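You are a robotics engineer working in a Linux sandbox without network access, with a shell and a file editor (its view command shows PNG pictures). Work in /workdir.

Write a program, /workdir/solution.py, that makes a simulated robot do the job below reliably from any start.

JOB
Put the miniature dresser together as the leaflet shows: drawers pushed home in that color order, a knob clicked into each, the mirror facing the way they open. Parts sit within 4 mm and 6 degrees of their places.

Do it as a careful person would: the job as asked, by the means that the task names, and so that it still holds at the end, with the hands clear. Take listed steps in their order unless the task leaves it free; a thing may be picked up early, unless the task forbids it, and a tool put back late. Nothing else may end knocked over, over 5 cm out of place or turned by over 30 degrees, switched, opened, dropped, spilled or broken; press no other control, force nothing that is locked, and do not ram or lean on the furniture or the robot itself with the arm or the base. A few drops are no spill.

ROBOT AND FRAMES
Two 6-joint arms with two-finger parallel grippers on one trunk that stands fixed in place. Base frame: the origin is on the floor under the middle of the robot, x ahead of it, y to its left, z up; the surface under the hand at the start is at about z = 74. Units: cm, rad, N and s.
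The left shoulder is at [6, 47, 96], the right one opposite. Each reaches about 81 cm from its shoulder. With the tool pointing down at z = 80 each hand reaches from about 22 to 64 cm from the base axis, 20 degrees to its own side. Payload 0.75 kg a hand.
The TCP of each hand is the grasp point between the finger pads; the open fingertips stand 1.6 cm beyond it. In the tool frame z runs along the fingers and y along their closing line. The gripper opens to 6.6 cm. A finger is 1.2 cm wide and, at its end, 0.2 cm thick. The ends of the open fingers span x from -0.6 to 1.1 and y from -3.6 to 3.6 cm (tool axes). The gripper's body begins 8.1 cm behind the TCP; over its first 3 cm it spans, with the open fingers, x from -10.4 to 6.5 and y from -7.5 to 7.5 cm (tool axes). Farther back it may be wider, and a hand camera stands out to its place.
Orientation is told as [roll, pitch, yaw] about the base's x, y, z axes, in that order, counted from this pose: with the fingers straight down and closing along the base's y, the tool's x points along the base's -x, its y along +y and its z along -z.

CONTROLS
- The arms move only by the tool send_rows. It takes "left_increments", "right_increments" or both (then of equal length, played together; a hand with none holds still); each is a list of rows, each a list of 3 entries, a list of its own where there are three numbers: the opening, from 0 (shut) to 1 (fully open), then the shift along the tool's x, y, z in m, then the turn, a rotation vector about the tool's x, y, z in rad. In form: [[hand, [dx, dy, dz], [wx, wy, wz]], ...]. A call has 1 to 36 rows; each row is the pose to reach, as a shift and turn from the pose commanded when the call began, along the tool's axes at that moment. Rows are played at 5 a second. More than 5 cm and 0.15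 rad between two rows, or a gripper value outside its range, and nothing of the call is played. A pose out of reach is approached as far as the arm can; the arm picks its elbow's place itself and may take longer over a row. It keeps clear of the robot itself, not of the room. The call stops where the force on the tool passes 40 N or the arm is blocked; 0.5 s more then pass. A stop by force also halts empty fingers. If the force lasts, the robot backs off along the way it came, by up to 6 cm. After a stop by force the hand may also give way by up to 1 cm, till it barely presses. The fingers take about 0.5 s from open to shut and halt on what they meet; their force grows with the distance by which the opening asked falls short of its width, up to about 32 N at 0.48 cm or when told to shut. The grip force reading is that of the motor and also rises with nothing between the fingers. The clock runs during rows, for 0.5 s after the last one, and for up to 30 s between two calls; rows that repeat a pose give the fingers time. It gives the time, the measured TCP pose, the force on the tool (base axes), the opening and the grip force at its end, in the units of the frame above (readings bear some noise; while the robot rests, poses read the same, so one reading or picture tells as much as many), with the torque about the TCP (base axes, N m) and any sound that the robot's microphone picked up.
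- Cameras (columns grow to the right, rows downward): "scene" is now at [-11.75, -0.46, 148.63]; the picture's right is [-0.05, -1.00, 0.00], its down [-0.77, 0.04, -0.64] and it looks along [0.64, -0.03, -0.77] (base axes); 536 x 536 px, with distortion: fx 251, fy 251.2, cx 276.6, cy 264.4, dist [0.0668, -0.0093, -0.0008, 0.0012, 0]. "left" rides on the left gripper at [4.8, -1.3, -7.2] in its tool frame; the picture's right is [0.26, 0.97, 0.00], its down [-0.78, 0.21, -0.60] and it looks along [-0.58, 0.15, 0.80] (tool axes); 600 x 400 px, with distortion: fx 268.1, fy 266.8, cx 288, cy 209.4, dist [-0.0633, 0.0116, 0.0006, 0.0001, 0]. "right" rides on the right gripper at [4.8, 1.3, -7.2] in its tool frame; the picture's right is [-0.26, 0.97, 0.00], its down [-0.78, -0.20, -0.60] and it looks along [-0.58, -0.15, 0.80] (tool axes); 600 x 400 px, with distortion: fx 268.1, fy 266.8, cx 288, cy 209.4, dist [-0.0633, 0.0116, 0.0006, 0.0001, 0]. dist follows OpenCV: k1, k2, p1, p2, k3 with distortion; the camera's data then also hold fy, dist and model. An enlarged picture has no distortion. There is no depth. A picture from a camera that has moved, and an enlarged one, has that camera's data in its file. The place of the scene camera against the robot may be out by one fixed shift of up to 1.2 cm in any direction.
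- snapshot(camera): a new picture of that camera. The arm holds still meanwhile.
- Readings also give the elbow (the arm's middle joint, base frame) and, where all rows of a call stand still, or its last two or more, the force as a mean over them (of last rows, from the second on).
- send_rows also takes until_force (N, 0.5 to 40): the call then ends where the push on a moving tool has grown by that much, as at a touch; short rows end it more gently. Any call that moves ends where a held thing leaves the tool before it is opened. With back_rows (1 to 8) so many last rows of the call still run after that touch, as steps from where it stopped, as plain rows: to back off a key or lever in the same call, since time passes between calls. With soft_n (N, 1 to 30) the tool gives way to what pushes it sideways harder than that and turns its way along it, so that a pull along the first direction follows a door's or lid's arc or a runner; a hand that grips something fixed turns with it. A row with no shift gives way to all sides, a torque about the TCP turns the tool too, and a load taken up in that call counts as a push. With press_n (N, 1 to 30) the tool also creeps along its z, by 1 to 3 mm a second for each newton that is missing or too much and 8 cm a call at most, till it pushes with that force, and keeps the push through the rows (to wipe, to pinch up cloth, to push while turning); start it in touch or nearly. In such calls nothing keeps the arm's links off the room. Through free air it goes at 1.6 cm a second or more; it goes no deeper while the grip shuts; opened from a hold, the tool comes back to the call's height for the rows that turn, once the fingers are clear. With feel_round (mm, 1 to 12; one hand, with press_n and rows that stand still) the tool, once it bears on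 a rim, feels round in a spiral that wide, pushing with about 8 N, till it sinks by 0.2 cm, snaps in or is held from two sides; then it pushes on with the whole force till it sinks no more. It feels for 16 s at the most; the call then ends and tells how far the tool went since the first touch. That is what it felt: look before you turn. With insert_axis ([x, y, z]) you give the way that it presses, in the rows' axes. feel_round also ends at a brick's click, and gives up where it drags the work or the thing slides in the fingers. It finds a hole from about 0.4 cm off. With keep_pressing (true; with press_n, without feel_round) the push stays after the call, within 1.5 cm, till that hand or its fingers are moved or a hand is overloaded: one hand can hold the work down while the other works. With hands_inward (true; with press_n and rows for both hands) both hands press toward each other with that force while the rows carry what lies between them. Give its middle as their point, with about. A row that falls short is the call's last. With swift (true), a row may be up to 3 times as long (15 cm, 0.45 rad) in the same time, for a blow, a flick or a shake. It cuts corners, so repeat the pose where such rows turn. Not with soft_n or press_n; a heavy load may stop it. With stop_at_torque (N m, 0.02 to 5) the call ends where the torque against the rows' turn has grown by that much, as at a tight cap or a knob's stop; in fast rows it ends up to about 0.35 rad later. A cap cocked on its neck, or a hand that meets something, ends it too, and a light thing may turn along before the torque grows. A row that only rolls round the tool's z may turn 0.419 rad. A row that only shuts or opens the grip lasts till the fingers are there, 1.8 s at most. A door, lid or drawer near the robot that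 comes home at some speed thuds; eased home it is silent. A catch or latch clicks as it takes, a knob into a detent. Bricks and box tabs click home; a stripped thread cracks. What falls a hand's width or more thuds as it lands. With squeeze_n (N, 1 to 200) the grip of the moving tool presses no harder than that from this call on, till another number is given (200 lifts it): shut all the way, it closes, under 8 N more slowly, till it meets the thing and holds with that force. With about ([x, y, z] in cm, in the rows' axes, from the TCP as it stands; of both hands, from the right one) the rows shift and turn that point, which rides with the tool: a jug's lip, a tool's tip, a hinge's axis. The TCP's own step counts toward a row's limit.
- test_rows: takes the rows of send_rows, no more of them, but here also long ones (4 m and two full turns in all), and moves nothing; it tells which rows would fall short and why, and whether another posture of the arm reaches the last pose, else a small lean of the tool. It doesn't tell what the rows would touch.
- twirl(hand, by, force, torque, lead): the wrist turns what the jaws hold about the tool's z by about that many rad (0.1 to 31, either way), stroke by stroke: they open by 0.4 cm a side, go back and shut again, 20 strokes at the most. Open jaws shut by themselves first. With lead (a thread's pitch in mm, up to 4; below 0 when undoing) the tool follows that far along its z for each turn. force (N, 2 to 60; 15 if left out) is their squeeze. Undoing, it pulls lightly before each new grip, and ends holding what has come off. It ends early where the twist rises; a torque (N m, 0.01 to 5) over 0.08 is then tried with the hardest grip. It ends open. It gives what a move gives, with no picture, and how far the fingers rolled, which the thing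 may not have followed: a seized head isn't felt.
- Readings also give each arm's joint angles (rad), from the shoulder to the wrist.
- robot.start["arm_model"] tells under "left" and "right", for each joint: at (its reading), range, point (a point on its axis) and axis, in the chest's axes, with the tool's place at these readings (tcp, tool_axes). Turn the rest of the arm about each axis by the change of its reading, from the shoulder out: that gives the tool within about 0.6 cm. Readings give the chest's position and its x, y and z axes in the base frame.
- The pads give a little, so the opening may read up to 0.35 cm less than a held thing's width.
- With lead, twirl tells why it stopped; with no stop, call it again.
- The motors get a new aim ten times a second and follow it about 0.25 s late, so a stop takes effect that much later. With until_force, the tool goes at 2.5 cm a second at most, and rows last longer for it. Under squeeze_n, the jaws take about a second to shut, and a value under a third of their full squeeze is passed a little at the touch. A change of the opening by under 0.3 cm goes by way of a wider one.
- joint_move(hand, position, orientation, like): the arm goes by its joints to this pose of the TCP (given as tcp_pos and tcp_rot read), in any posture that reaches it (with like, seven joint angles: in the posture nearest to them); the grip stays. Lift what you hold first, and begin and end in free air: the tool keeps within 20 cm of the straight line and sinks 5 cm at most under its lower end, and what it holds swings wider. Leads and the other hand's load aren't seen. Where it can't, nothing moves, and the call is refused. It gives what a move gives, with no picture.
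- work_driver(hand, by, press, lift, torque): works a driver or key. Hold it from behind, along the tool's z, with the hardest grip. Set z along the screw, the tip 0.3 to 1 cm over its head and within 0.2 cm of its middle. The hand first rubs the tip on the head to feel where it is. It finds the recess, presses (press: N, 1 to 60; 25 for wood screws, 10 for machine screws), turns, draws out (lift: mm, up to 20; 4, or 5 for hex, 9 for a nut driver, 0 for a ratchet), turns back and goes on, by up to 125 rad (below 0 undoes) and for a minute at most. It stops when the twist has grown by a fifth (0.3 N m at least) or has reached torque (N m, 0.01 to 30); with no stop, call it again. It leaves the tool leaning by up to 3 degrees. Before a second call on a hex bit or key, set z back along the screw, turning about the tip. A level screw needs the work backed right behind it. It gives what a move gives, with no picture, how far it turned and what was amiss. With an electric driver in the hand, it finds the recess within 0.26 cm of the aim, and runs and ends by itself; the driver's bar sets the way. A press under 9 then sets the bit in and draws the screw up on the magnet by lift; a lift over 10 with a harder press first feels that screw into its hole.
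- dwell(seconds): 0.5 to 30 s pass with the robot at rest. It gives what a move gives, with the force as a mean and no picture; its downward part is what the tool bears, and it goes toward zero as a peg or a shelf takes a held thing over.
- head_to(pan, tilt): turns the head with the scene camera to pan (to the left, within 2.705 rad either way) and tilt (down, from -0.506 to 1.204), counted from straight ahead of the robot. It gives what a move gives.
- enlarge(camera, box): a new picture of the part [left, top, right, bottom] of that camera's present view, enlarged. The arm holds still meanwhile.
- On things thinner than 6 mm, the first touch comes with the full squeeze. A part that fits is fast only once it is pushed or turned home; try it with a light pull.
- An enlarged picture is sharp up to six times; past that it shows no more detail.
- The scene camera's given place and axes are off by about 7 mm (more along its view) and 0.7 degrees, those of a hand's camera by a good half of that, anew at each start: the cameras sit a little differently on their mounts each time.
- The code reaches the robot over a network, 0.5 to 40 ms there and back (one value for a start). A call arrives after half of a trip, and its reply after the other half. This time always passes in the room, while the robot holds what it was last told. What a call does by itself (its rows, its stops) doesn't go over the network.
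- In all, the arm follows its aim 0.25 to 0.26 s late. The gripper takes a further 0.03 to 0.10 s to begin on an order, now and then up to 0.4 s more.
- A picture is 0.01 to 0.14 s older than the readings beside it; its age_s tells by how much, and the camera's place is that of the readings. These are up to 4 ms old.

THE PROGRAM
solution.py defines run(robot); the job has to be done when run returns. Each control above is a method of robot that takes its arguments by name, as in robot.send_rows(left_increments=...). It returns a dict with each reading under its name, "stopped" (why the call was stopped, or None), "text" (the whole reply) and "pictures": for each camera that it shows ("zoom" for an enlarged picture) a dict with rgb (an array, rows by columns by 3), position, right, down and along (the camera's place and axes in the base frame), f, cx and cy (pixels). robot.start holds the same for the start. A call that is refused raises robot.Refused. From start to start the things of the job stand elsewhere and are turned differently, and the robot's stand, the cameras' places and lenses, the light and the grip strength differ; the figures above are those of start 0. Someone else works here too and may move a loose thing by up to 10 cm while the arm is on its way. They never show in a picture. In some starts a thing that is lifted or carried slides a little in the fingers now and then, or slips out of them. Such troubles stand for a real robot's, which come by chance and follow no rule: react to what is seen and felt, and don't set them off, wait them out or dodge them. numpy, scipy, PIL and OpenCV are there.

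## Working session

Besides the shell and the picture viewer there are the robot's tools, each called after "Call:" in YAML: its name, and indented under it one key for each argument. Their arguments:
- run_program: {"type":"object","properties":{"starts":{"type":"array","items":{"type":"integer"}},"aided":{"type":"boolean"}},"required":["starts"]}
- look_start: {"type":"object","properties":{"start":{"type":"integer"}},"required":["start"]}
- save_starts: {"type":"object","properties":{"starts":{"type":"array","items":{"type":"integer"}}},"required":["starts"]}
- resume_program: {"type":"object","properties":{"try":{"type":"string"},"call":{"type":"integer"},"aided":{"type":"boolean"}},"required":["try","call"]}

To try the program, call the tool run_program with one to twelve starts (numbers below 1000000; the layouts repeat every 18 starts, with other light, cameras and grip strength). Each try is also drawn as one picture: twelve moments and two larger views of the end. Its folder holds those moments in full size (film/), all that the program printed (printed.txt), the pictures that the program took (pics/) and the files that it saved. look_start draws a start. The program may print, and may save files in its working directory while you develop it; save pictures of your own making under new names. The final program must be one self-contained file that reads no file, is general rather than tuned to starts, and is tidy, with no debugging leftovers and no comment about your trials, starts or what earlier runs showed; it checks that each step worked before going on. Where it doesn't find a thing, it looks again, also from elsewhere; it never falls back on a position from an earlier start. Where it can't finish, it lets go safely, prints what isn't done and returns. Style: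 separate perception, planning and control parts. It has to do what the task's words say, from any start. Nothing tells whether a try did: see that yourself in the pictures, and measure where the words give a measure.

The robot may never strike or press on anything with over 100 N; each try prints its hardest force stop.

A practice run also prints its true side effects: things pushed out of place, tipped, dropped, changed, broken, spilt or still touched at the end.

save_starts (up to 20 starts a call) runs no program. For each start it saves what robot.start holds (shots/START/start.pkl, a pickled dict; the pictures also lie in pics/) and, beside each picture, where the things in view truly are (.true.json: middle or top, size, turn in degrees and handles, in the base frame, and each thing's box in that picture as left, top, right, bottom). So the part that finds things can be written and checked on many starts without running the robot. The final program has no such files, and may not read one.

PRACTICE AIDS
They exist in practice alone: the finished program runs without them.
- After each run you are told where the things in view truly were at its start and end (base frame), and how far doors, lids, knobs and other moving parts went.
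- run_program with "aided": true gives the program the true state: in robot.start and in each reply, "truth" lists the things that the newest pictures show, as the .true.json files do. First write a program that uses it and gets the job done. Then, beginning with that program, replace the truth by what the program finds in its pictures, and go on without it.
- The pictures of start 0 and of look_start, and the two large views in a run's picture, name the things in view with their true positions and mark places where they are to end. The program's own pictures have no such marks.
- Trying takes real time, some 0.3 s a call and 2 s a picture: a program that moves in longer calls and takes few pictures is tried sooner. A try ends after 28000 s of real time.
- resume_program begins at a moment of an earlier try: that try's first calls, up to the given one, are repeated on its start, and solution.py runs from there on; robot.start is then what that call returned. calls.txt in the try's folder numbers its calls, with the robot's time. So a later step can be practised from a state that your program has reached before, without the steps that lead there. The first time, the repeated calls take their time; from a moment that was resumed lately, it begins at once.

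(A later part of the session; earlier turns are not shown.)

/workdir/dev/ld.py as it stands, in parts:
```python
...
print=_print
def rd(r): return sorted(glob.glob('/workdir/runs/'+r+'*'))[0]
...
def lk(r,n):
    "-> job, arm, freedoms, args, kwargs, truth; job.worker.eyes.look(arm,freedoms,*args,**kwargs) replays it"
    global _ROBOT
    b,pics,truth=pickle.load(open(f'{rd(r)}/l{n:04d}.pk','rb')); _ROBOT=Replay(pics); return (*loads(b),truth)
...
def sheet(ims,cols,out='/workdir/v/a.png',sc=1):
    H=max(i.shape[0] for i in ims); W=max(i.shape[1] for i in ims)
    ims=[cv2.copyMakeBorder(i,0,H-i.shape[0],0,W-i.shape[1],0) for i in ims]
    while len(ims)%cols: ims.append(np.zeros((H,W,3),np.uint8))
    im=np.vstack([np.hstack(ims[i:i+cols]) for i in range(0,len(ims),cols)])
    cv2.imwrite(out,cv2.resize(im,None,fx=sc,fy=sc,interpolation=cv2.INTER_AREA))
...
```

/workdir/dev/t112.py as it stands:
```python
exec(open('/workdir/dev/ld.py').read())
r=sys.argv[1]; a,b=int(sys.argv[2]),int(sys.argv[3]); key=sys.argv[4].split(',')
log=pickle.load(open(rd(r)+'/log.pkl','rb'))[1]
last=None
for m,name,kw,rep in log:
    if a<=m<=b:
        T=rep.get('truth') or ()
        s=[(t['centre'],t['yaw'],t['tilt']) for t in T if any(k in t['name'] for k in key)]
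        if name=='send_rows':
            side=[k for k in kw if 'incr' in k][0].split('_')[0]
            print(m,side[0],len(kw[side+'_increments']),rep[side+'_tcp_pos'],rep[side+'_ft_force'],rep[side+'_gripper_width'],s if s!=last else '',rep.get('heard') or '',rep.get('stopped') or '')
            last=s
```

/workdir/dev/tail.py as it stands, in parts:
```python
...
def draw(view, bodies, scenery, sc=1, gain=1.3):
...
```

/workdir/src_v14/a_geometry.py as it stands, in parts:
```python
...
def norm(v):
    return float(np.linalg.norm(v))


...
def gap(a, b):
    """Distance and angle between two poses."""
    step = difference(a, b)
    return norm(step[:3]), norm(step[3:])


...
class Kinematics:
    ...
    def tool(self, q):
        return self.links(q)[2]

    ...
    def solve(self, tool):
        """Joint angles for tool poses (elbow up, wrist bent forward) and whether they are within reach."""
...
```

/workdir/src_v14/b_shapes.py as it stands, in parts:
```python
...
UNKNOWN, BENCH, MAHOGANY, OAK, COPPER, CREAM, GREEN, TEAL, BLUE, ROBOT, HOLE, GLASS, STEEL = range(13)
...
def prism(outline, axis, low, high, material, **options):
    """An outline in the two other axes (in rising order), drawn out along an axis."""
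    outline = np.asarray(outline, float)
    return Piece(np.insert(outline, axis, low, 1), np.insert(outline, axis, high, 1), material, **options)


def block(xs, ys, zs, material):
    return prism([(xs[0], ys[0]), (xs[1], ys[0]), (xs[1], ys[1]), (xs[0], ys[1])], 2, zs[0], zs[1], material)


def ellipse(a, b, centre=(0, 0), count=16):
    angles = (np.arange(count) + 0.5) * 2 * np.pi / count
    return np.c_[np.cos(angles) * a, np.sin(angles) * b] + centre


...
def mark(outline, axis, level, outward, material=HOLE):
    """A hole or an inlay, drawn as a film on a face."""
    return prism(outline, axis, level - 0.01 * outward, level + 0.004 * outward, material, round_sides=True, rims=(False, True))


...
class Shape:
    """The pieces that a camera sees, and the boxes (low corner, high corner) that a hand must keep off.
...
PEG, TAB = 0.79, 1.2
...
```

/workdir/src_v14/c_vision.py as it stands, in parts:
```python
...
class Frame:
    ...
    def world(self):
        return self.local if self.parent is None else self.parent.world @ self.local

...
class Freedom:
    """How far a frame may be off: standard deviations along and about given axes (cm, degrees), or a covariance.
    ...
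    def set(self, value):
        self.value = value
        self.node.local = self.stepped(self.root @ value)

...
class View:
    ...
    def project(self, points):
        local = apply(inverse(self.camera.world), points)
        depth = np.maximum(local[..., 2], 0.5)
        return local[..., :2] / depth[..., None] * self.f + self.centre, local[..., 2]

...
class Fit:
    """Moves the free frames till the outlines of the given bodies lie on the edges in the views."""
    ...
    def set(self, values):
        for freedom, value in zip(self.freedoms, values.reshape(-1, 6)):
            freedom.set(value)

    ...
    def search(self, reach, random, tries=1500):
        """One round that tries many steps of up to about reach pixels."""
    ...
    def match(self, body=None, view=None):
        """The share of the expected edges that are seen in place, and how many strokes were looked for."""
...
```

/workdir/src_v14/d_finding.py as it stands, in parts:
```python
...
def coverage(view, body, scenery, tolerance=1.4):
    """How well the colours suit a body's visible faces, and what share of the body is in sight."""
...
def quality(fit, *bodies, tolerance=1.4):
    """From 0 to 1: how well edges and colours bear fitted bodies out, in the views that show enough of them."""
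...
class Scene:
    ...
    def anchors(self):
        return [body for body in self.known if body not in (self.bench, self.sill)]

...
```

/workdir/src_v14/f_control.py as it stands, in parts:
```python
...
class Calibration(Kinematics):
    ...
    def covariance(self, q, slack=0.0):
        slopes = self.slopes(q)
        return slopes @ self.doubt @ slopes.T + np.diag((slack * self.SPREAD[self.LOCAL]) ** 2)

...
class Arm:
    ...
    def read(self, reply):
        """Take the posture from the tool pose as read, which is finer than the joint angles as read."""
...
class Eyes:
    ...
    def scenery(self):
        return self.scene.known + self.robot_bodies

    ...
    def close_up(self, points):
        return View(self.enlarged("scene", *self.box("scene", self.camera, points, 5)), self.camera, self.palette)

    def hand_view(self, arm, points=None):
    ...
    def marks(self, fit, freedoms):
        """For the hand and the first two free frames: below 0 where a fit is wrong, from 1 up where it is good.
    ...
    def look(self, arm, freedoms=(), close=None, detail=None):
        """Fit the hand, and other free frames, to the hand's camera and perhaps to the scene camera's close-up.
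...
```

View /workdir/v/a.png

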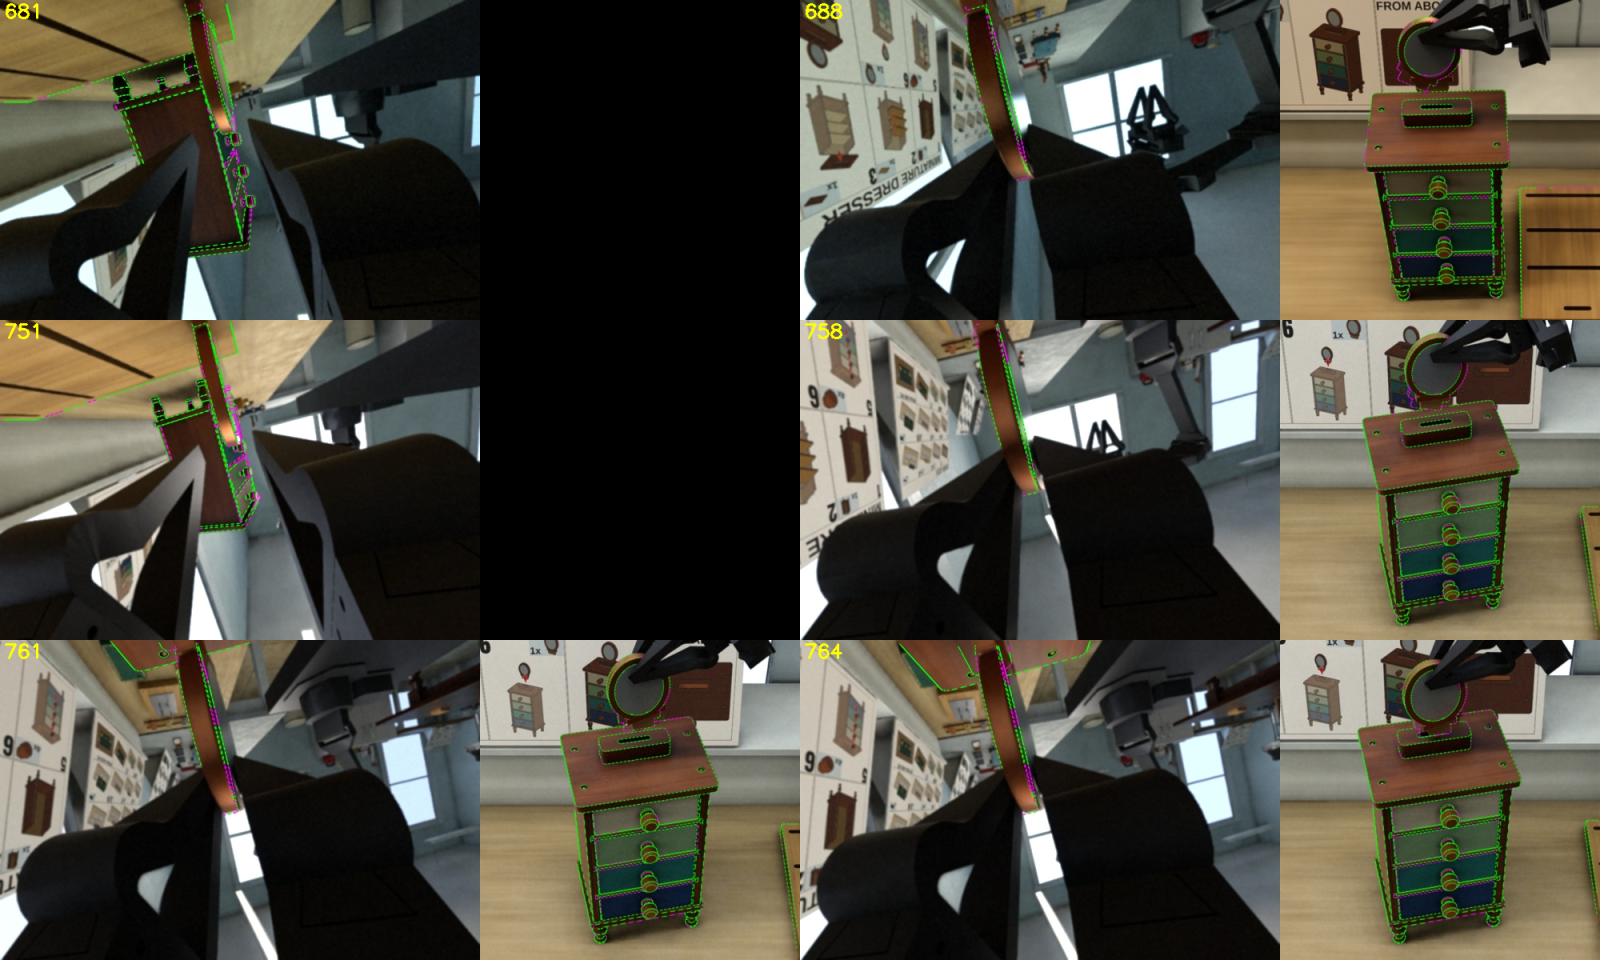

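```bash
cd /workdir; export OMP_NUM_THREADS=1; for f in runs/029*/trace.txt runs/03*/trace.txt; do awk -v f=$f '/^== .* fit the mirror/{m=1} m&&/plan mirror/&&!p{p=1; printf "%s %s %s | ", substr(f,6,11), $3, substr($0,index($0,"to ["),75)} m&&/mirror q/&&/carcass/&&c<4{c++; match($0,/mirror q[0-9. -]*/); printf "%s|", substr($0,RSTART+7,RLENGTH-7)} END{if(p)print ""}' $f; done
cat > dev/t113.py <<'E'
exec(open('/workdir/dev/ld.py').read())
ims=[]
for r,n in [a.split(':') for a in sys.argv[1:]]:
    job,arm,fr,a,k,truth=lk(r,int(n)); E=job.worker.eyes
    views=[E.hand_view(arm,a[1] if len(a)>1 else None),E.close_up(a[0])]
    hand=Freedom(arm.hand,covariance=arm.model.covariance(arm.q),pivot=arm.tool[:3,3])
    fit=Fit(views,job.scene.anchors(),[hand,*fr],E.scenery()).solve()
    m=job.scene.mirror
    print(r,n,E.marks(fit,fr),[(np.round(fit.match(m,v),2),np.round(coverage(v,m,fit.scenery),2)) for v in views],gap(m.local,fr[0].prior))
    v=views[1]; p=v.project(m.middle)[0]; im=draw(v,[m,job.scene.top],E.scenery(),3); raw=draw(v,[],E.scenery(),3)
    x,y=(p*3).astype(int); h=int(v.f*6.5/norm(m.middle-v.camera.world[:3,3])*3)
    for i in (raw,im): ims.append(cv2.resize(cv2.copyMakeBorder(i,h,h,h,h,0)[y:y+2*h,x:x+2*h],(500,500)))
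sheet(ims,4)
E
python dev/t113.py 031_start49:688 031_start64:758
```

```text
029_start36 right to [ 47.  -1. 105.] along [ 0.01  0.77 -0.64] cam [0.02 0.64 0.77] 0.3s | q0.64 0.20 1.4 |q0.63 0.07 0.6 |q0.73 0.07 0.6 |q0.73 0.04 0.3 |
029_start42 right to [ 48.  -2. 105.] along [-0.01  0.77 -0.64] cam [-0.01  0.64  0.77] 0.3s | q0.67 0.22 1.3 |q0.66 0.03 0.3 |q0.78 0.07 0.7 |q0.73 0.02 0.2 |
029_start43 right to [ 47.  -3. 105.] along [-0.01  0.77 -0.64] cam [-0.01  0.64  0.77] 0.4s | q0.62 0.08 1.1 |q0.62 0.07 0.6 |q0.70 0.08 0.9 |q0.72 0.07 0.6 |
029_start45 right to [ 47.  -4. 105.] along [-0.03  0.77 -0.64] cam [-0.02  0.64  0.77] 0.6s | q0.61 0.21 1.6 |q0.65 0.02 0.2 |q0.74 0.05 0.5 |q0.75 0.10 0.8 |
029_start50 right to [ 47.   6. 105.] along [-0.01  0.87 -0.5 ] cam [-0.    0.5   0.87] 0.1s | q0.65 0.10 0.9 |q0.65 0.03 0.3 |q0.74 0.07 0.6 |q0.75 0.03 0.2 |
029_start51 right to [ 48.   2. 105.] along [-0.02  0.87 -0.5 ] cam [-0.    0.5   0.87] 0.2s | q0.65 0.12 1.0 |q0.67 0.01 0.2 |q0.77 0.07 0.6 |q0.77 0.01 0.2 |
029_start52 right to [ 47.  -1. 105.] along [-0.    0.77 -0.64] cam [0.   0.64 0.77] 0.3s | q0.64 0.08 0.6 |q0.67 0.02 0.2 |q0.66 0.03 0.1 |q0.73 0.04 0.2 |
029_start53 right to [ 48.  -0. 105.] along [ 0.02  0.77 -0.64] cam [0.03 0.64 0.77] 0.2s | q0.60 0.15 0.5 |q0.59 0.06 0.4 |q0.68 0.04 0.4 |q0.68 0.02 0.2 |
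029_start57 right to [ 48.  -9. 105.] along [ 0.02  0.77 -0.64] cam [0.03 0.64 0.77] 0.3s | q0.61 0.16 0.8 |q0.62 0.02 0.2 |q0.72 0.17 1.7 |q0.71 0.13 1.2 |
030_start46 right to [ 48.  -0. 105.] along [-0.02  0.77 -0.64] cam [-0.01  0.64  0.77] 0.2s | q0.63 0.12 0.6 |q0.67 0.03 0.3 |q0.73 0.04 0.4 |q0.73 0.01 0.2 |
030_start55 right to [ 48.  -3. 105.] along [-0.04  0.77 -0.64] cam [-0.03  0.64  0.77] 0.1s | q0.66 0.41 1.8 |q0.63 0.02 0.2 |q0.73 0.03 0.3 |q0.73 0.07 0.3 |
030_start58 right to [ 48.   2. 105.] along [ 0.02  0.87 -0.5 ] cam [0.01 0.5  0.87] 0.1s | q0.61 0.17 1.0 |q0.61 0.04 0.1 |q0.72 0.06 0.6 |q0.72 0.02 0.3 |
030_start62 right to [ 48.  -3. 105.] along [-0.03  0.77 -0.64] cam [-0.03  0.64  0.77] 0.2s | q0.63 0.17 1.3 |q0.61 0.02 0.2 |q0.68 0.07 0.8 |q0.70 0.06 0.5 |
030_start65 right to [ 48.   3. 105.] along [-0.    0.87 -0.5 ] cam [-0.    0.5   0.87] 0.1s | q0.61 0.36 1.5 |q0.64 0.07 0.8 |q0.74 0.03 0.4 |q0.73 0.06 0.7 |
030_start67 right to [ 47.   6. 105.] along [ 0.03  0.94 -0.34] cam [-0.01 -0.34 -0.94] 0.3s | q0.61 0.76 1.6 |q0.64 0.01 0.0 |q0.66 0.05 0.3 |q0.64 0.09 0.4 |
031_start49 right to [ 48.   5. 105.] along [-0.02  0.94 -0.34] cam [ 0.01 -0.34 -0.94] 0.1s | q0.49 2.19 27.4 |
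031_start64 right to [ 48.   0. 105.] along [-0.21  0.92 -0.34] cam [ 0.07 -0.33 -0.94] 0.2s | q0.57 1.06 15.1 |q0.50 0.09 0.6 |q0.51 0.06 0.5 |
031_start65 right to [ 47.   3. 105.] along [-0.01  0.87 -0.5 ] cam [ 0.01 -0.5  -0.87] 0.4s | q0.54 0.37 1.3 |q0.57 0.02 0.4 |q0.59 0.03 0.4 |q0.57 0.03 0.3 |
031_start68 right to [ 48.   5. 105.] along [-0.06  0.94 -0.34] cam [ 0.02 -0.34 -0.94] 0.1s | q0.57 1.24 2.2 |q0.56 0.04 0.5 |q0.62 0.06 0.8 |q0.60 0.04 0.3 |
031_start69 right to [ 47.   1. 105.] along [-0.05  0.94 -0.34] cam [ 0.01 -0.34 -0.94] 0.2s | q0.61 0.61 1.5 |q0.63 0.02 0.5 |q0.68 0.03 0.4 |q0.67 0.08 0.9 |
031_start73 right to [ 47.  -4. 105.] along [-0.02  0.77 -0.64] cam [-0.01  0.64  0.77] 0.1s | q0.57 0.42 1.1 |q0.57 0.02 0.2 |q0.67 0.02 0.2 |q0.67 0.06 0.5 |
031_start49 688 [-0.52  0.34  1.06] [(array([  0.47, 107.4 ]), array([0.57, 0.8 ])), (array([ 0.83, 78.33]), array([0.39, 0.82]))] (0.32901833051450635, 0.02516322892375955)
031_start64 758 [0.09 0.66 0.98] [(array([  0.56, 105.59]), array([0.63, 0.81])), (array([ 0.82, 84.21]), array([0.47, 0.84]))] (0.27009635807457427, 0.030870495332296223)
```

View /workdir/v/a.png

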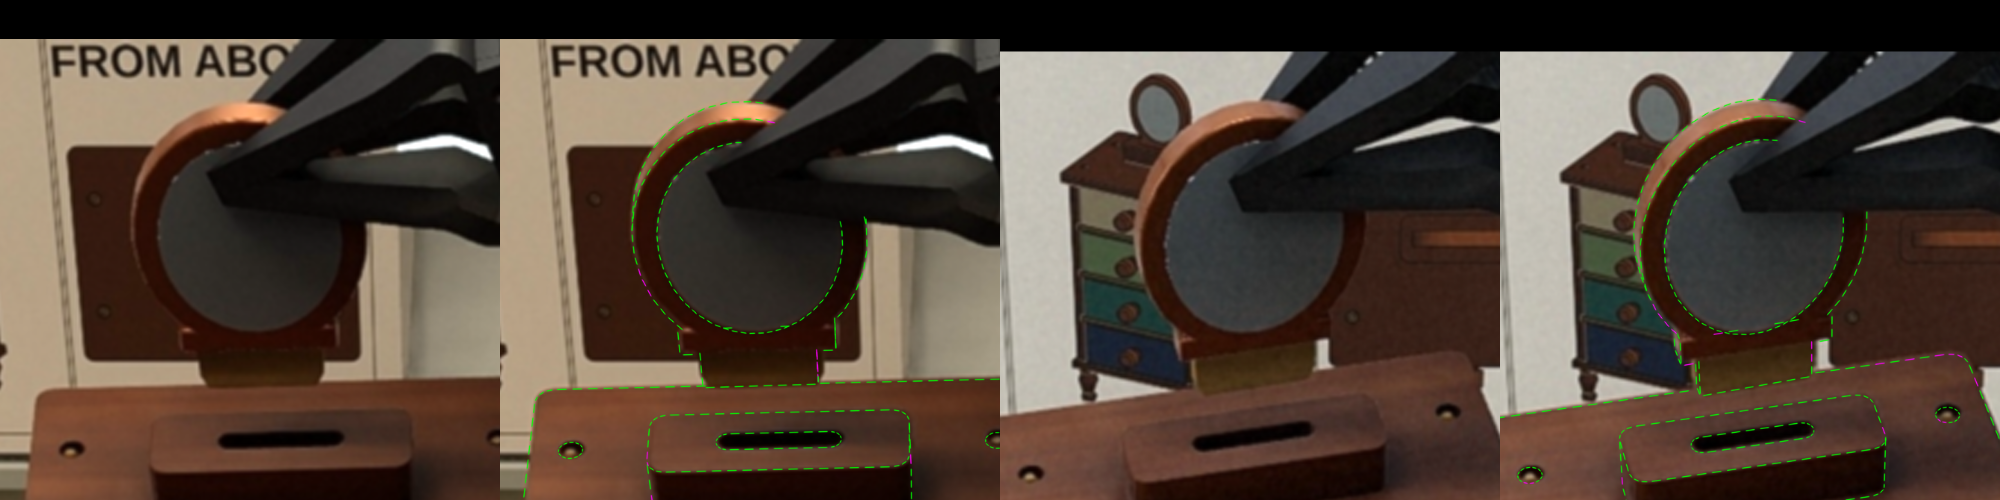

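```bash
cd /workdir; export OMP_NUM_THREADS=1; cat > dev/t114.py <<'E'
exec(open('/workdir/dev/ld.py').read())
ims=[]
for r,n in [a.split(':') for a in sys.argv[1:]]:
    job,arm,fr,a,k,truth=lk(r,int(n)); E=job.worker.eyes
    views=[E.hand_view(arm,a[1] if len(a)>1 else None),E.close_up(a[0])]
    hand=Freedom(arm.hand,covariance=arm.model.covariance(arm.q),pivot=arm.tool[:3,3])
    fit=Fit(views,job.scene.anchors(),[hand,*fr],E.scenery()).solve()
    m=job.scene.mirror
    print(r,n,E.marks(fit,fr),[(np.round(fit.match(m,v),2),np.round(coverage(v,m,fit.scenery),2)) for v in views],gap(m.local,fr[0].prior))
    v=views[0]; im=draw(v,[m,job.scene.top],E.scenery(),3,2); raw=draw(v,[],E.scenery(),3,2)
    x=int(v.project(m.middle)[0][0]*3)
    for i in (raw,im): ims.append(i[:800,max(0,x-230):x+230])
sheet(ims,4)
E
ls runs/030_start58/l*.jpg | tail -5; python dev/t114.py 031_start49:688 030_start58:$(grep -A8 "fit the mirror" runs/030_start58/trace.txt | grep "carcass q" | head -1 | sed 's/ *#\([0-9]*\).*/\1/')
```

```text
runs/030_start58/l0685.jpg
runs/030_start58/l0692.jpg
runs/030_start58/l0695.jpg
runs/030_start58/l0705.jpg
runs/030_start58/l0709.jpg
031_start49 688 [-0.52  0.34  1.06] [(array([  0.47, 107.4 ]), array([0.57, 0.8 ])), (array([ 0.83, 78.33]), array([0.39, 0.82]))] (0.32901833051450635, 0.02516322892375955)
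030_start58 692 [1.7  1.14 0.99] [(array([ 0.76, 35.75]), array([0.77, 0.83])), (array([ 0.87, 78.06]), array([0.4 , 0.81]))] (0.16152295441827955, 0.016735159782524333)
```

View /workdir/v/a.png

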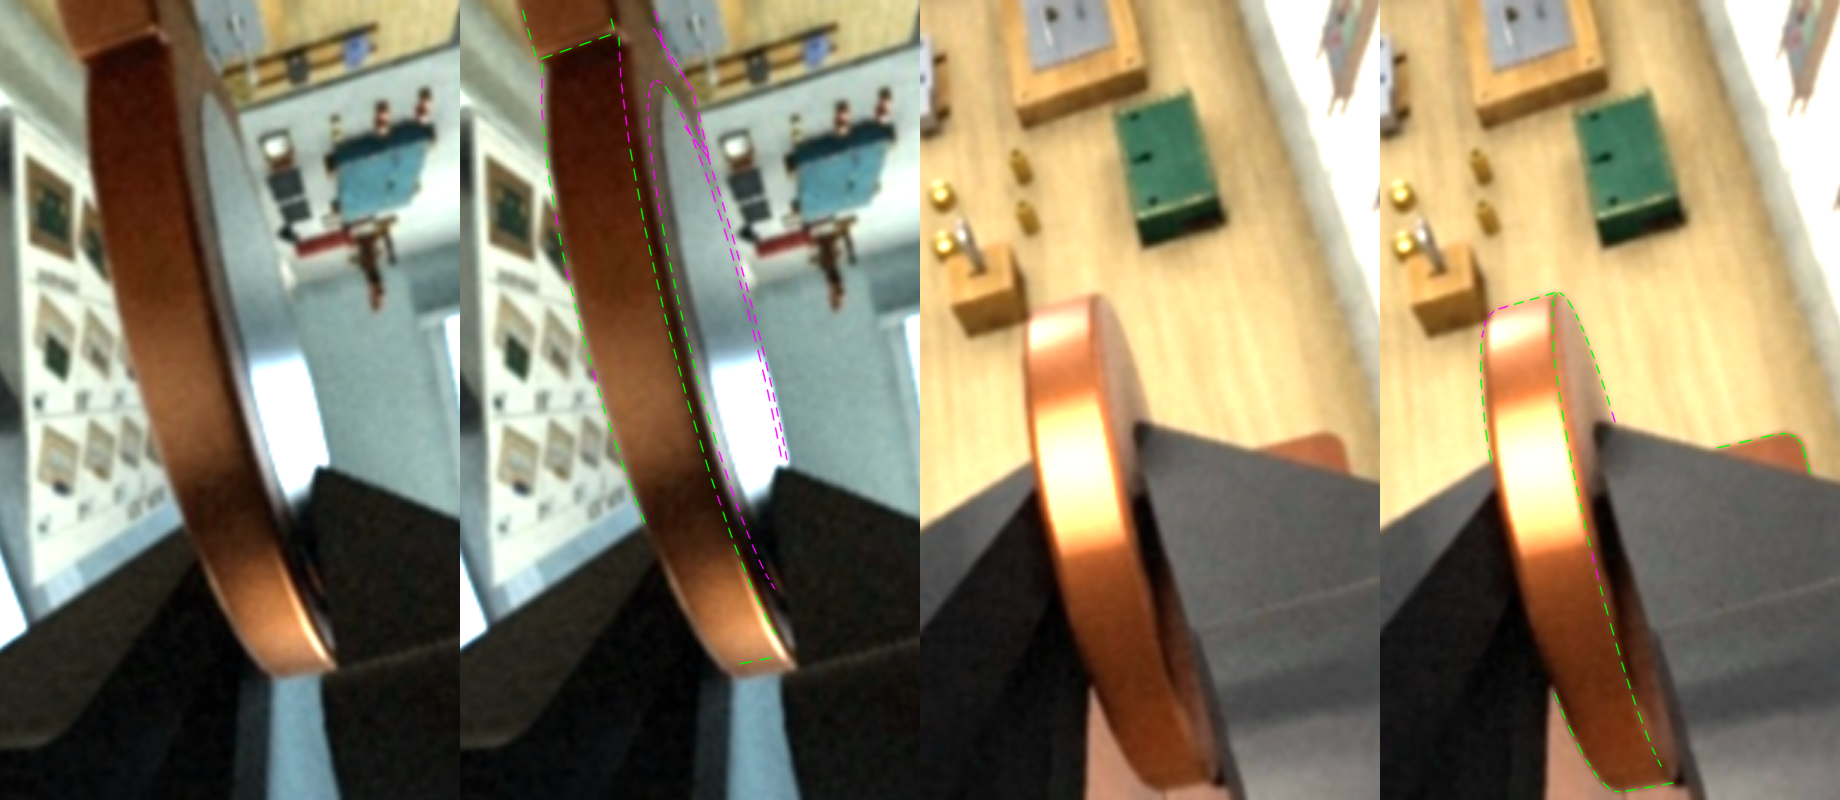

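```bash
cd /workdir; export OMP_NUM_THREADS=1; sed -n 1,60p src/b_shapes.py | grep -E "^def|^class|^[A-Z]" ; cat > dev/t115.py <<'E'
exec(open('/workdir/dev/ld.py').read())
import re
cases=[]
for r in ('031_start49','031_start64','031_start65','031_start68','031_start69','030_start58','031_start73','030_start46'):
    T=open(rd(r)+'/trace.txt').read(); T=T[T.index('fit the mirror'):]
    cases.append((r,int(re.search(r'#(\d+) look.*mirror q.*carcass',T).group(1))))
def shape(g=0.0,mat=GLASS,t=0.355,tabw=1.5,tabm=COPPER,gr=(2.29,2.83),fw=2.0,ft=2.0,fr=(2.9,3.47)):
    c=(0,4.63)
    glass=prism(ellipse(*gr,c,32),1,-t-g,-t,mat,round_sides=True) if g else mark(ellipse(*gr,c,32),1,-t,-1,mat)
    return Shape("mirror",[prism(ellipse(*fr,c,32),1,-t,t,COPPER),glass,block((-fw,fw),(-t,t),(TAB,ft),COPPER),block((-tabw,tabw),(-0.2,0.2),(0,TAB),tabm)],stances=[(-Y,360),(Y,360)],usual=2)
data=[]
for r,n in cases:
    job,arm,fr,a,k,truth=lk(r,n); E=job.worker.eyes
    data.append((job,arm,fr,[E.hand_view(arm,None),E.close_up(a[0])]))
def test(**k):
    S=shape(**k); out=[]
    for job,arm,fr,views in data:
        m=job.scene.mirror; m.shape=S; E=job.worker.eyes
        hand=Freedom(arm.hand,covariance=arm.model.covariance(arm.q),pivot=arm.tool[:3,3])
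        fit=Fit(views,job.scene.anchors(),[hand,*fr],E.scenery()).solve()
        out.append([fit.match(m,v)[0] for v in views]+[quality(fit,m)]); fit.set(0*fit.values)
    out=np.array(out); print(k,'hand',out[:,0].round(2),'scene %.2f'%out[:,1].mean(),'q',out[:,2].round(2),flush=True)
for k in eval(sys.argv[1]): test(**k)
E
python dev/t115.py "[{},dict(g=0.05),dict(g=0.09),dict(g=0.05,mat=UNKNOWN),dict(g=0.05,mat=UNKNOWN,t=0.33),dict(g=0.05,mat=UNKNOWN,tabw=1.6,tabm=STEEL)]"
```

```text
UNKNOWN, BENCH, MAHOGANY, OAK, COPPER, CREAM, GREEN, TEAL, BLUE, ROBOT, HOLE, GLASS, STEEL = range(13)
class Piece:
def prism(outline, axis, low, high, material, **options):
def block(xs, ys, zs, material):
def ellipse(a, b, centre=(0, 0), count=16):
def rounded(half_x, half_y, radius, centre=(0, 0), steps=3):
def lathe(profile, material, centre=(0, 0), count=16):
{} hand [0.47 0.56 0.61 0.57 0.73 0.76 0.82 0.75] scene 0.82 q [0.44 0.51 0.53 0.5  0.6  0.61 0.56 0.62]
{'g': 0.05} hand [0.62 0.62 0.65 0.66 0.72 0.76 0.8  0.78] scene 0.81 q [0.5  0.53 0.55 0.54 0.59 0.6  0.56 0.63]
{'g': 0.09} hand [0.62 0.66 0.67 0.67 0.78 0.74 0.8  0.76] scene 0.79 q [0.49 0.55 0.54 0.53 0.62 0.59 0.57 0.61]
{'g': 0.05, 'mat': 0} hand [0.59 0.62 0.65 0.66 0.71 0.76 0.8  0.77] scene 0.82 q [0.6  0.63 0.64 0.65 0.7  0.73 0.71 0.72]
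{'g': 0.05, 'mat': 0, 't': 0.33} hand [0.63 0.68 0.7  0.7  0.74 0.8  0.83 0.84] scene 0.82 q [0.62 0.67 0.68 0.65 0.72 0.75 0.73 0.75]
{'g': 0.05, 'mat': 0, 'tabw': 1.6, 'tabm': 12} hand [0.6  0.62 0.64 0.61 0.71 0.73 0.79 0.76] scene 0.79 q [0.64 0.67 0.67 0.47 0.75 0.77 0.79 0.74]
```

```bash
cd /workdir; export OMP_NUM_THREADS=1; python dev/t115.py "[dict(dict(g=0.08,mat=UNKNOWN,t=0.32,tabm=STEEL),**k) for k in [{},dict(t=0.3),dict(t=0.3,g=0.11),dict(t=0.28,g=0.1),dict(gr=(2.25,2.79)),dict(gr=(2.33,2.87)),dict(fr=(2.86,3.44)),dict(fr=(2.93,3.5)),dict(tabw=1.55),dict(ft=1.9),dict(ft=1.8),dict(fw=2.06),dict(fw=1.94)]]"
```

```text
{'g': 0.08, 'mat': 0, 't': 0.32, 'tabm': 12} hand [0.64 0.7  0.66 0.7  0.74 0.76 0.84 0.83] scene 0.79 q [0.66 0.71 0.69 0.52 0.75 0.78 0.78 0.78]
{'g': 0.08, 'mat': 0, 't': 0.3, 'tabm': 12} hand [0.59 0.65 0.62 0.67 0.7  0.73 0.71 0.8 ] scene 0.79 q [0.64 0.69 0.68 0.52 0.74 0.77 0.74 0.78]
{'g': 0.11, 'mat': 0, 't': 0.3, 'tabm': 12} hand [0.61 0.67 0.64 0.72 0.69 0.73 0.71 0.79] scene 0.78 q [0.65 0.7  0.69 0.53 0.73 0.77 0.76 0.77]
{'g': 0.1, 'mat': 0, 't': 0.28, 'tabm': 12} hand [0.62 0.66 0.64 0.68 0.72 0.63 0.73 0.8 ] scene 0.77 q [0.64 0.7  0.69 0.47 0.74 0.75 0.74 0.78]
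{'g': 0.08, 'mat': 0, 't': 0.32, 'tabm': 12, 'gr': (2.25, 2.79)} hand [0.62 0.7  0.69 0.71 0.74 0.76 0.84 0.83] scene 0.78 q [0.65 0.7  0.69 0.51 0.75 0.76 0.76 0.78]
{'g': 0.08, 'mat': 0, 't': 0.32, 'tabm': 12, 'gr': (2.33, 2.87)} hand [0.64 0.68 0.67 0.68 0.71 0.75 0.81 0.82] scene 0.78 q [0.64 0.69 0.67 0.65 0.71 0.74 0.76 0.75]
{'g': 0.08, 'mat': 0, 't': 0.32, 'tabm': 12, 'fr': (2.86, 3.44)} hand [0.66 0.68 0.69 0.71 0.72 0.76 0.88 0.82] scene 0.82 q [0.68 0.72 0.7  0.59 0.76 0.78 0.8  0.81]
{'g': 0.08, 'mat': 0, 't': 0.32, 'tabm': 12, 'fr': (2.93, 3.5)} hand [0.63 0.69 0.65 0.7  0.73 0.74 0.79 0.8 ] scene 0.79 q [0.64 0.69 0.67 0.64 0.73 0.74 0.73 0.75]
{'g': 0.08, 'mat': 0, 't': 0.32, 'tabm': 12, 'tabw': 1.55} hand [0.64 0.69 0.65 0.73 0.74 0.76 0.83 0.81] scene 0.81 q [0.67 0.71 0.69 0.56 0.76 0.78 0.79 0.78]
{'g': 0.08, 'mat': 0, 't': 0.32, 'tabm': 12, 'ft': 1.9} hand [0.63 0.68 0.65 0.7  0.74 0.76 0.82 0.81] scene 0.79 q [0.65 0.71 0.69 0.53 0.75 0.78 0.78 0.78]
{'g': 0.08, 'mat': 0, 't': 0.32, 'tabm': 12, 'ft': 1.8} hand [0.63 0.67 0.66 0.7  0.74 0.76 0.83 0.82] scene 0.78 q [0.66 0.7  0.68 0.52 0.75 0.78 0.77 0.78]
{'g': 0.08, 'mat': 0, 't': 0.32, 'tabm': 12, 'fw': 2.06} hand [0.64 0.68 0.65 0.7  0.75 0.76 0.84 0.8 ] scene 0.78 q [0.65 0.7  0.68 0.54 0.75 0.77 0.77 0.77]
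{'g': 0.08, 'mat': 0, 't': 0.32, 'tabm': 12, 'fw': 1.94} hand [0.64 0.69 0.66 0.69 0.74 0.76 0.83 0.83] scene 0.80 q [0.67 0.71 0.69 0.53 0.76 0.78 0.77 0.79]
```

```bash
cd /workdir; export OMP_NUM_THREADS=1; python dev/t112.py 031_start64 876 884 mirror | cut -c1-200;  python - <<'E'
import cv2,numpy as np,glob
ims=[]
for f in ('runs/031_start64/s0887.jpg',sorted(glob.glob('runs/031_start49/s0*.jpg'))[-2]):
    i=cv2.imread(f); print(f,i.shape); ims.append(i[:, i.shape[1]//3:i.shape[1]*5//6])
H=min(i.shape[0] for i in ims); cv2.imwrite('v/a.png',np.hstack([i[:H] for i in ims]))
E
```

```text
876 r 30 [39.07, -23.56, 82.01] [-6.0, -3.0, 8.3] 0.7 [([39.0, -23.7, 79.3], -85.0, 27)]  
879 r 5 [39.08, -23.3, 81.71] [-7.9, 0.8, 12.1] 0.73 [([39.0, -23.5, 79.2], -85.0, 30)]  
880 r 2 [39.05, -23.27, 81.69] [1.3, 2.4, 6.2] 0.73 [([39.0, -23.4, 79.1], -85.0, 30)]  
881 r 1 [39.08, -23.62, 81.28] [1.7, 2.3, 3.5] 2.62 [([38.8, -21.0, 78.4], -87.0, 74)]  
882 r 4 [39.76, -27.45, 83.83] [6.1, 1.7, -7.6] 2.62 [([38.9, -21.1, 78.3], -87.0, 72)]  
883 r 21 [26.17, -41.14, 110.16] [0.7, -0.9, -5.4] 2.62   
runs/031_start64/s0887.jpg (535, 1027, 3)
runs/031_start49/s0921.jpg (535, 1022, 3)
```

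View /workdir/v/a.png

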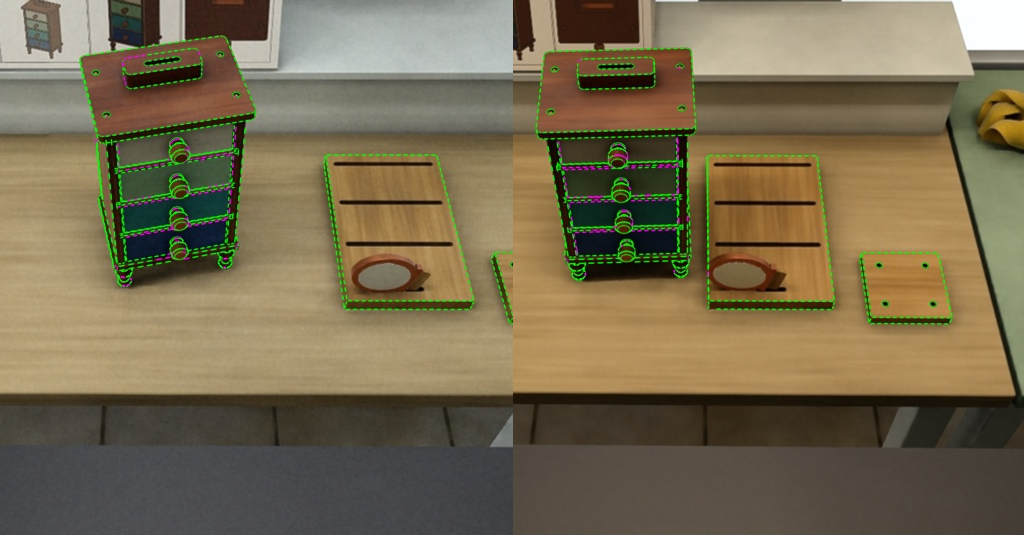

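```bash
cd /workdir; export OMP_NUM_THREADS=1; grep -E "^==|plan knob|^fit" runs/031_start56/trace.txt | awk '/^== 16/,0' | cut -c1-170 | head -14; awk '/^== 9/,0' runs/031_start75/trace.txt | cut -c1-190 | head -50
```

```text
== 16 fit the blue drawer's knob  #496 t=840 real=2128
   plan knob right last=True from [ 30. -25.  77.] along [ 0.   -0.5  -0.87] to [ 40. -10.  81.] along [ 0.85 -0.26 -0.46] cam [-0.53 -0.29 -0.8 ] 7.0s
== 17 fit the teal drawer's knob  #545 t=916 real=2342
   plan knob right last=True from [ 38. -46.  77.] along [-0.34 -0.   -0.94] to [ 40. -10.  86.] along [ 0.92 -0.21 -0.32] cam [-0.37 -0.33 -0.87] 2.4s
== 18 fit the green drawer's knob  #581 t=973 real=2464
   plan knob right last=True from [ 28. -32.  77.] along [-0.   -0.17 -0.98] to [ 40. -10.  90.] along [ 0.97 -0.26 -0.  ] cam [ 0.26  0.97 -0.  ] 4.0s
fit the green drawer's knob: no room to hold the dresser
== 18 fit the green drawer's knob  #589 t=1003 real=2507 c50
   plan knob right last=True from [ 26. -41. 110.] along [-0.   -0.03 -1.  ] to [ 40. -10.  90.] along [ 0.97 -0.26 -0.  ] cam [ 0.26  0.97 -0.  ] 1.7s
fit the green drawer's knob: no room to hold the dresser
== 18 fit the green drawer's knob  #601 t=1032 real=2554 c51
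   plan knob right last=True from [ 26. -41. 110.] along [ 0.   -0.03 -1.  ] to [ 40. -10.  90.] along [ 0.97 -0.26 -0.  ] cam [ 0.26  0.97 -0.  ] 2.1s
fit the green drawer's knob: no room to hold the dresser
== 18 fit the green drawer's knob  #613 t=1061 real=2602 c52
== 9 fit the top  #230 t=381 real=985
   plan top right last=True from [ 54. -43.  77.] along [ 0.33  0.1  -0.94] to [47. -9. 99.] along [-0.01  0.34 -0.94] cam [-0.01  0.94  0.34] 0.4s
   #232 look r 0.88/274 hand 0.07 0.2 | top q0.89 0.05 0.1  2.0s 
   #235 fingers (0, 200) -> 2.34
   #237 STOP stopped in row 8 (right hand): the held thing left the tool; the commanded pose is now the measured one
fit the top: the right arm stopped: stopped in row 8 (right hand): the held thing left the tool; the commanded pose is now the measured one
== 9 fit the top  #237 t=396 real=1011 c50
   #239 fingers (4.2, 200) -> 4.17
   #246 front []
   #246 survey missing ['top'] moved [] 26.1s
   #250 front []
   #250 survey missing ['top'] moved [] 28.0s
   #252 look r 0.84/267 hand 0.19 0.4  1.9s 
   #255 look l 0.81/268 hand 0.09 0.2  2.1s 
   #257 look l 0.84/224 hand 0.13 0.3  3.3s 
   #260 look r 0.78/424 hand 0.05 0.2  1.9s 
   #263 look l 0.86/247 hand 0.05 0.2  1.8s 
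   #266 look r 0.70/538 hand 0.06 0.0  2.8s 
   #269 look l 0.85/75 hand 0.12 0.2  1.7s 
   #272 look r 0.75/340 hand 0.11 0.3  2.2s 
   #275 look l 0.88/161 hand 0.07 0.2  2.3s 
   #278 look r 0.97/50 hand 0.07 0.1  1.8s 
   #280 look r 0.77/339 hand 0.15 0.4  2.9s 
   #282 look r 0.81/125 hand 0.03 0.2  2.1s 
   #282 found top [ 52.8 -42.9  75.1] z[-0.07  0.28 -0.96] x[-0.97 -0.24  0.  ]
fit the top: no way to move the top
== 9 fit the top  #282 t=544 real=1300 c51
   #289 front []
   #289 survey missing ['top'] moved [] 31.6s
   #293 front []
   #293 survey missing ['top'] moved [] 24.0s
   #295 look r 0.84/277 hand 0.16 0.2  2.6s 
   #298 look l 0.81/264 hand 0.07 0.0  1.9s 
   #300 look l 0.83/226 hand 0.11 0.3  1.8s 
   #303 look r 0.78/419 hand 0.09 0.2  2.8s 
   #306 look l 0.86/251 hand 0.06 0.2  2.5s 
   #309 look r 0.71/539 hand 0.08 0.1  3.9s 
   #312 look l 0.84/67 hand 0.08 0.1  1.7s 
   #315 look r 0.77/330 hand 0.12 0.2  2.3s 
   #315 found top [ 52.9 -42.7  75.2] z[-0.08  0.27 -0.96] x[-0.96 -0.27 -0.  ]
fit the top: no way to move the top
== 9 fit the top  #315 t=647 real=1524 c52
   #322 front []
   #322 survey missing ['top'] moved [] 33.0s
   #326 front []
   #326 survey missing ['top'] moved [] 27.0s
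   #328 look r 0.84/268 hand 0.15 0.3  2.2s 
   #331 look l 0.83/314 hand 0.08 0.1  2.5s 
   #333 look l 0.84/224 hand 0.09 0.2  1.9s 
   #336 look r 0.77/432 hand 0.08 0.2  3.3s 
```

```bash
cd /workdir; export OMP_NUM_THREADS=1; python dev/t112.py 031_start75 230 243 top | cut -c1-200;  python - <<'E'
import cv2,numpy as np,glob
i=cv2.imread('runs/031_start75/s0246.jpg'); a=i[:, i.shape[1]//2:]
b=cv2.imread('runs/031_start75/l0282.jpg'); b=cv2.resize(b,None,fx=a.shape[0]/b.shape[0],fy=a.shape[0]/b.shape[0])
cv2.imwrite('v/a.png',np.hstack([a,b]))
E
```

```text
231 r 26 [51.02, -43.65, 81.22] [1.6, -0.7, 2.9] 4.17 [([53.2, -42.1, 75.2], -163.0, 0)]  
233 r 5 [52.62, -43.18, 77.02] [-8.0, -0.7, 4.4] 4.17   
234 r 1 [52.66, -43.14, 77.04] [-5.4, -0.1, 3.6] 2.34 [([53.2, -42.2, 75.2], -163.0, 0)]  
235 r 1 [52.67, -43.14, 77.04] [-6.3, -0.4, 3.4] 2.34 [([53.3, -42.2, 75.2], -163.0, 0)]  
236 r 4 [52.6, -43.04, 79.99] [-0.9, -0.3, -8.0] 2.34 [([53.2, -42.1, 78.1], -163.0, 0)]  
237 r 24 [50.77, -39.4, 92.17] [11.2, 2.1, -1.3] 0.0 [([51.3, -42.9, 75.8], -165.0, 5)]  stopped in row 8 (right hand): the held thing left the tool; the commanded pose is now the measured one
239 r 1 [50.71, -39.61, 92.08] [10.3, 1.7, -1.1] 4.17   
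240 r 4 [49.33, -40.45, 97.44] [-0.5, 0.9, -4.8] 4.17   
242 r 25 [26.01, -41.06, 110.0] [6.0, 1.5, 4.5] 4.17   
```

View /workdir/v/a.png

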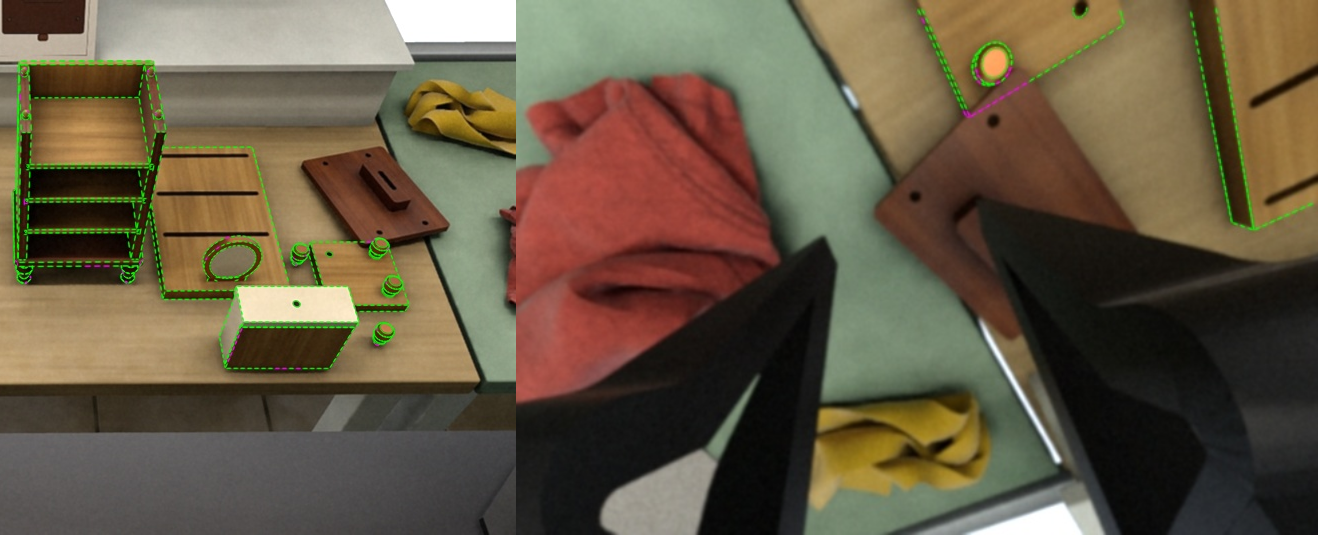

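```bash
cd /workdir; export OMP_NUM_THREADS=1; for s in 64 69; do grep -B4 -A6 "held up" runs/031_start$s/trace.txt | cut -c1-190; done; grep -B8 -A12 "cannot reach" runs/031_start65/trace.txt | cut -c1-170
```

```text
   #487 survey missing [] moved [] 6.9s
== 13 fit the blue drawer  #487 t=790 real=2046
   plan blue right last=True from [ 33. -20.  79.] along [-0.7  -0.01 -0.71] to [41. -6. 82.] along [ 0.69  0.17 -0.71] cam [-0.69 -0.17 -0.71] 1.4s
   #489 look r 0.76/188 hand 0.11 0.6 | blue q0.83 0.04 0.2  1.9s 
fit the blue drawer: the hand is held up on its way to the blue
== 13 fit the blue drawer  #490 t=797 real=2057 c50
   #498 front []
   #498 survey missing [] moved [] 8.0s
   plan blue right last=False from [ 31. -16.  82.] along [-0.09 -0.   -1.  ] to [ 33. -15.  82.] along [ 0.08 -0.05 -1.  ] cam [-0.5  -0.87  0.  ] 1.9s
   #500 look r 0.88/251 hand 0.25 0.6 | blue q0.85 0.19 0.2  1.9s 
   #502 look r 0.88/254 hand 0.02 0.1 | blue q0.86 0.04 0.1  1.9s 
   #422 survey missing [] moved [] 6.0s
== 13 fit the blue drawer  #422 t=740 real=2001
   plan blue right last=True from [ 32. -18.  79.] along [-0.7  -0.01 -0.71] to [40. -3. 82.] along [ 0.71  0.03 -0.71] cam [-0.71 -0.03 -0.71] 0.8s
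   #424 look r 0.83/219 hand 0.17 0.6 | blue q0.75 0.14 0.1  1.8s 
fit the blue drawer: the hand is held up on its way to the blue
== 13 fit the blue drawer  #425 t=747 real=2011 c50
   #433 front []
   #433 survey missing [] moved [] 7.4s
   plan blue right last=False from [ 30. -14.  82.] along [-0.09 -0.   -1.  ] to [28.  0. 82.] along [-0.05  0.08 -1.  ] cam [0.87 0.5  0.  ] 1.9s
   #435 look r 0.83/271 hand 0.08 0.5 | blue q0.83 0.10 0.0  1.4s 
   #438 fingers (0, 200) -> 3.80
   #301 front []
   #301 survey missing [] moved [] 9.7s
== 10 fit the cream drawer  #301 t=454 real=1203
   plan cream left last=True from [58. 18. 82.] along [ 0.46 -0.21 -0.86] to [36.  5. 94.] along [ 0.86 -0.51 -0.08] cam [-0.51 -0.86  0.05] 0.8s
   #303 look l 0.83/296 hand 0.06 0.4 | cream q0.91 0.09 0.0  2.2s 
   #306 fingers (0, 200) -> 3.85
   #310 look l 0.78/409 0.85/591 hand 0.10 0.1 | cream q0.70 0.56 34.0 | carcass q0.84 0.07 0.2  21.4s WIDE
        seen [-4.44  0.89 13.08  5.62 33.73 -1.65]
fit the cream drawer: the left arm cannot reach a pose
== 10 fit the cream drawer  #311 t=493 real=1300 c50
   #320 front []
   #320 survey missing [] moved [] 10.0s
   plan cream left last=False from [ 26.  42. 110.] along [ 0.04  0.02 -1.  ] to [32.  1. 82.] along [ 0.34 -0.84 -0.43] cam [ 0.34 -0.32  0.88] 0.2s
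   #324 look l 0.81/277 0.78/428 hand 0.07 0.5 | cream q0.87 0.02 0.9  4.9s 
   #326 fingers (5.8, 200) -> 5.81
   #328 look l 0.80/303 hand 0.04 0.1 | cream q0.80 0.21 0.2  3.0s 
   #333 front []
   #333 survey missing [] moved [] 10.0s
   plan cream left last=True from [32.  1. 82.] along [ 0.18 -0.47 -0.86] to [36.  4. 95.] along [ 0.86 -0.51 -0.08] cam [ 0.51  0.86 -0.05] 3.3s
   #335 look l 0.76/303 hand 0.05 0.1 | cream q0.94 0.07 0.2  2.1s 
   #338 fingers (0, 200) -> 3.88
```

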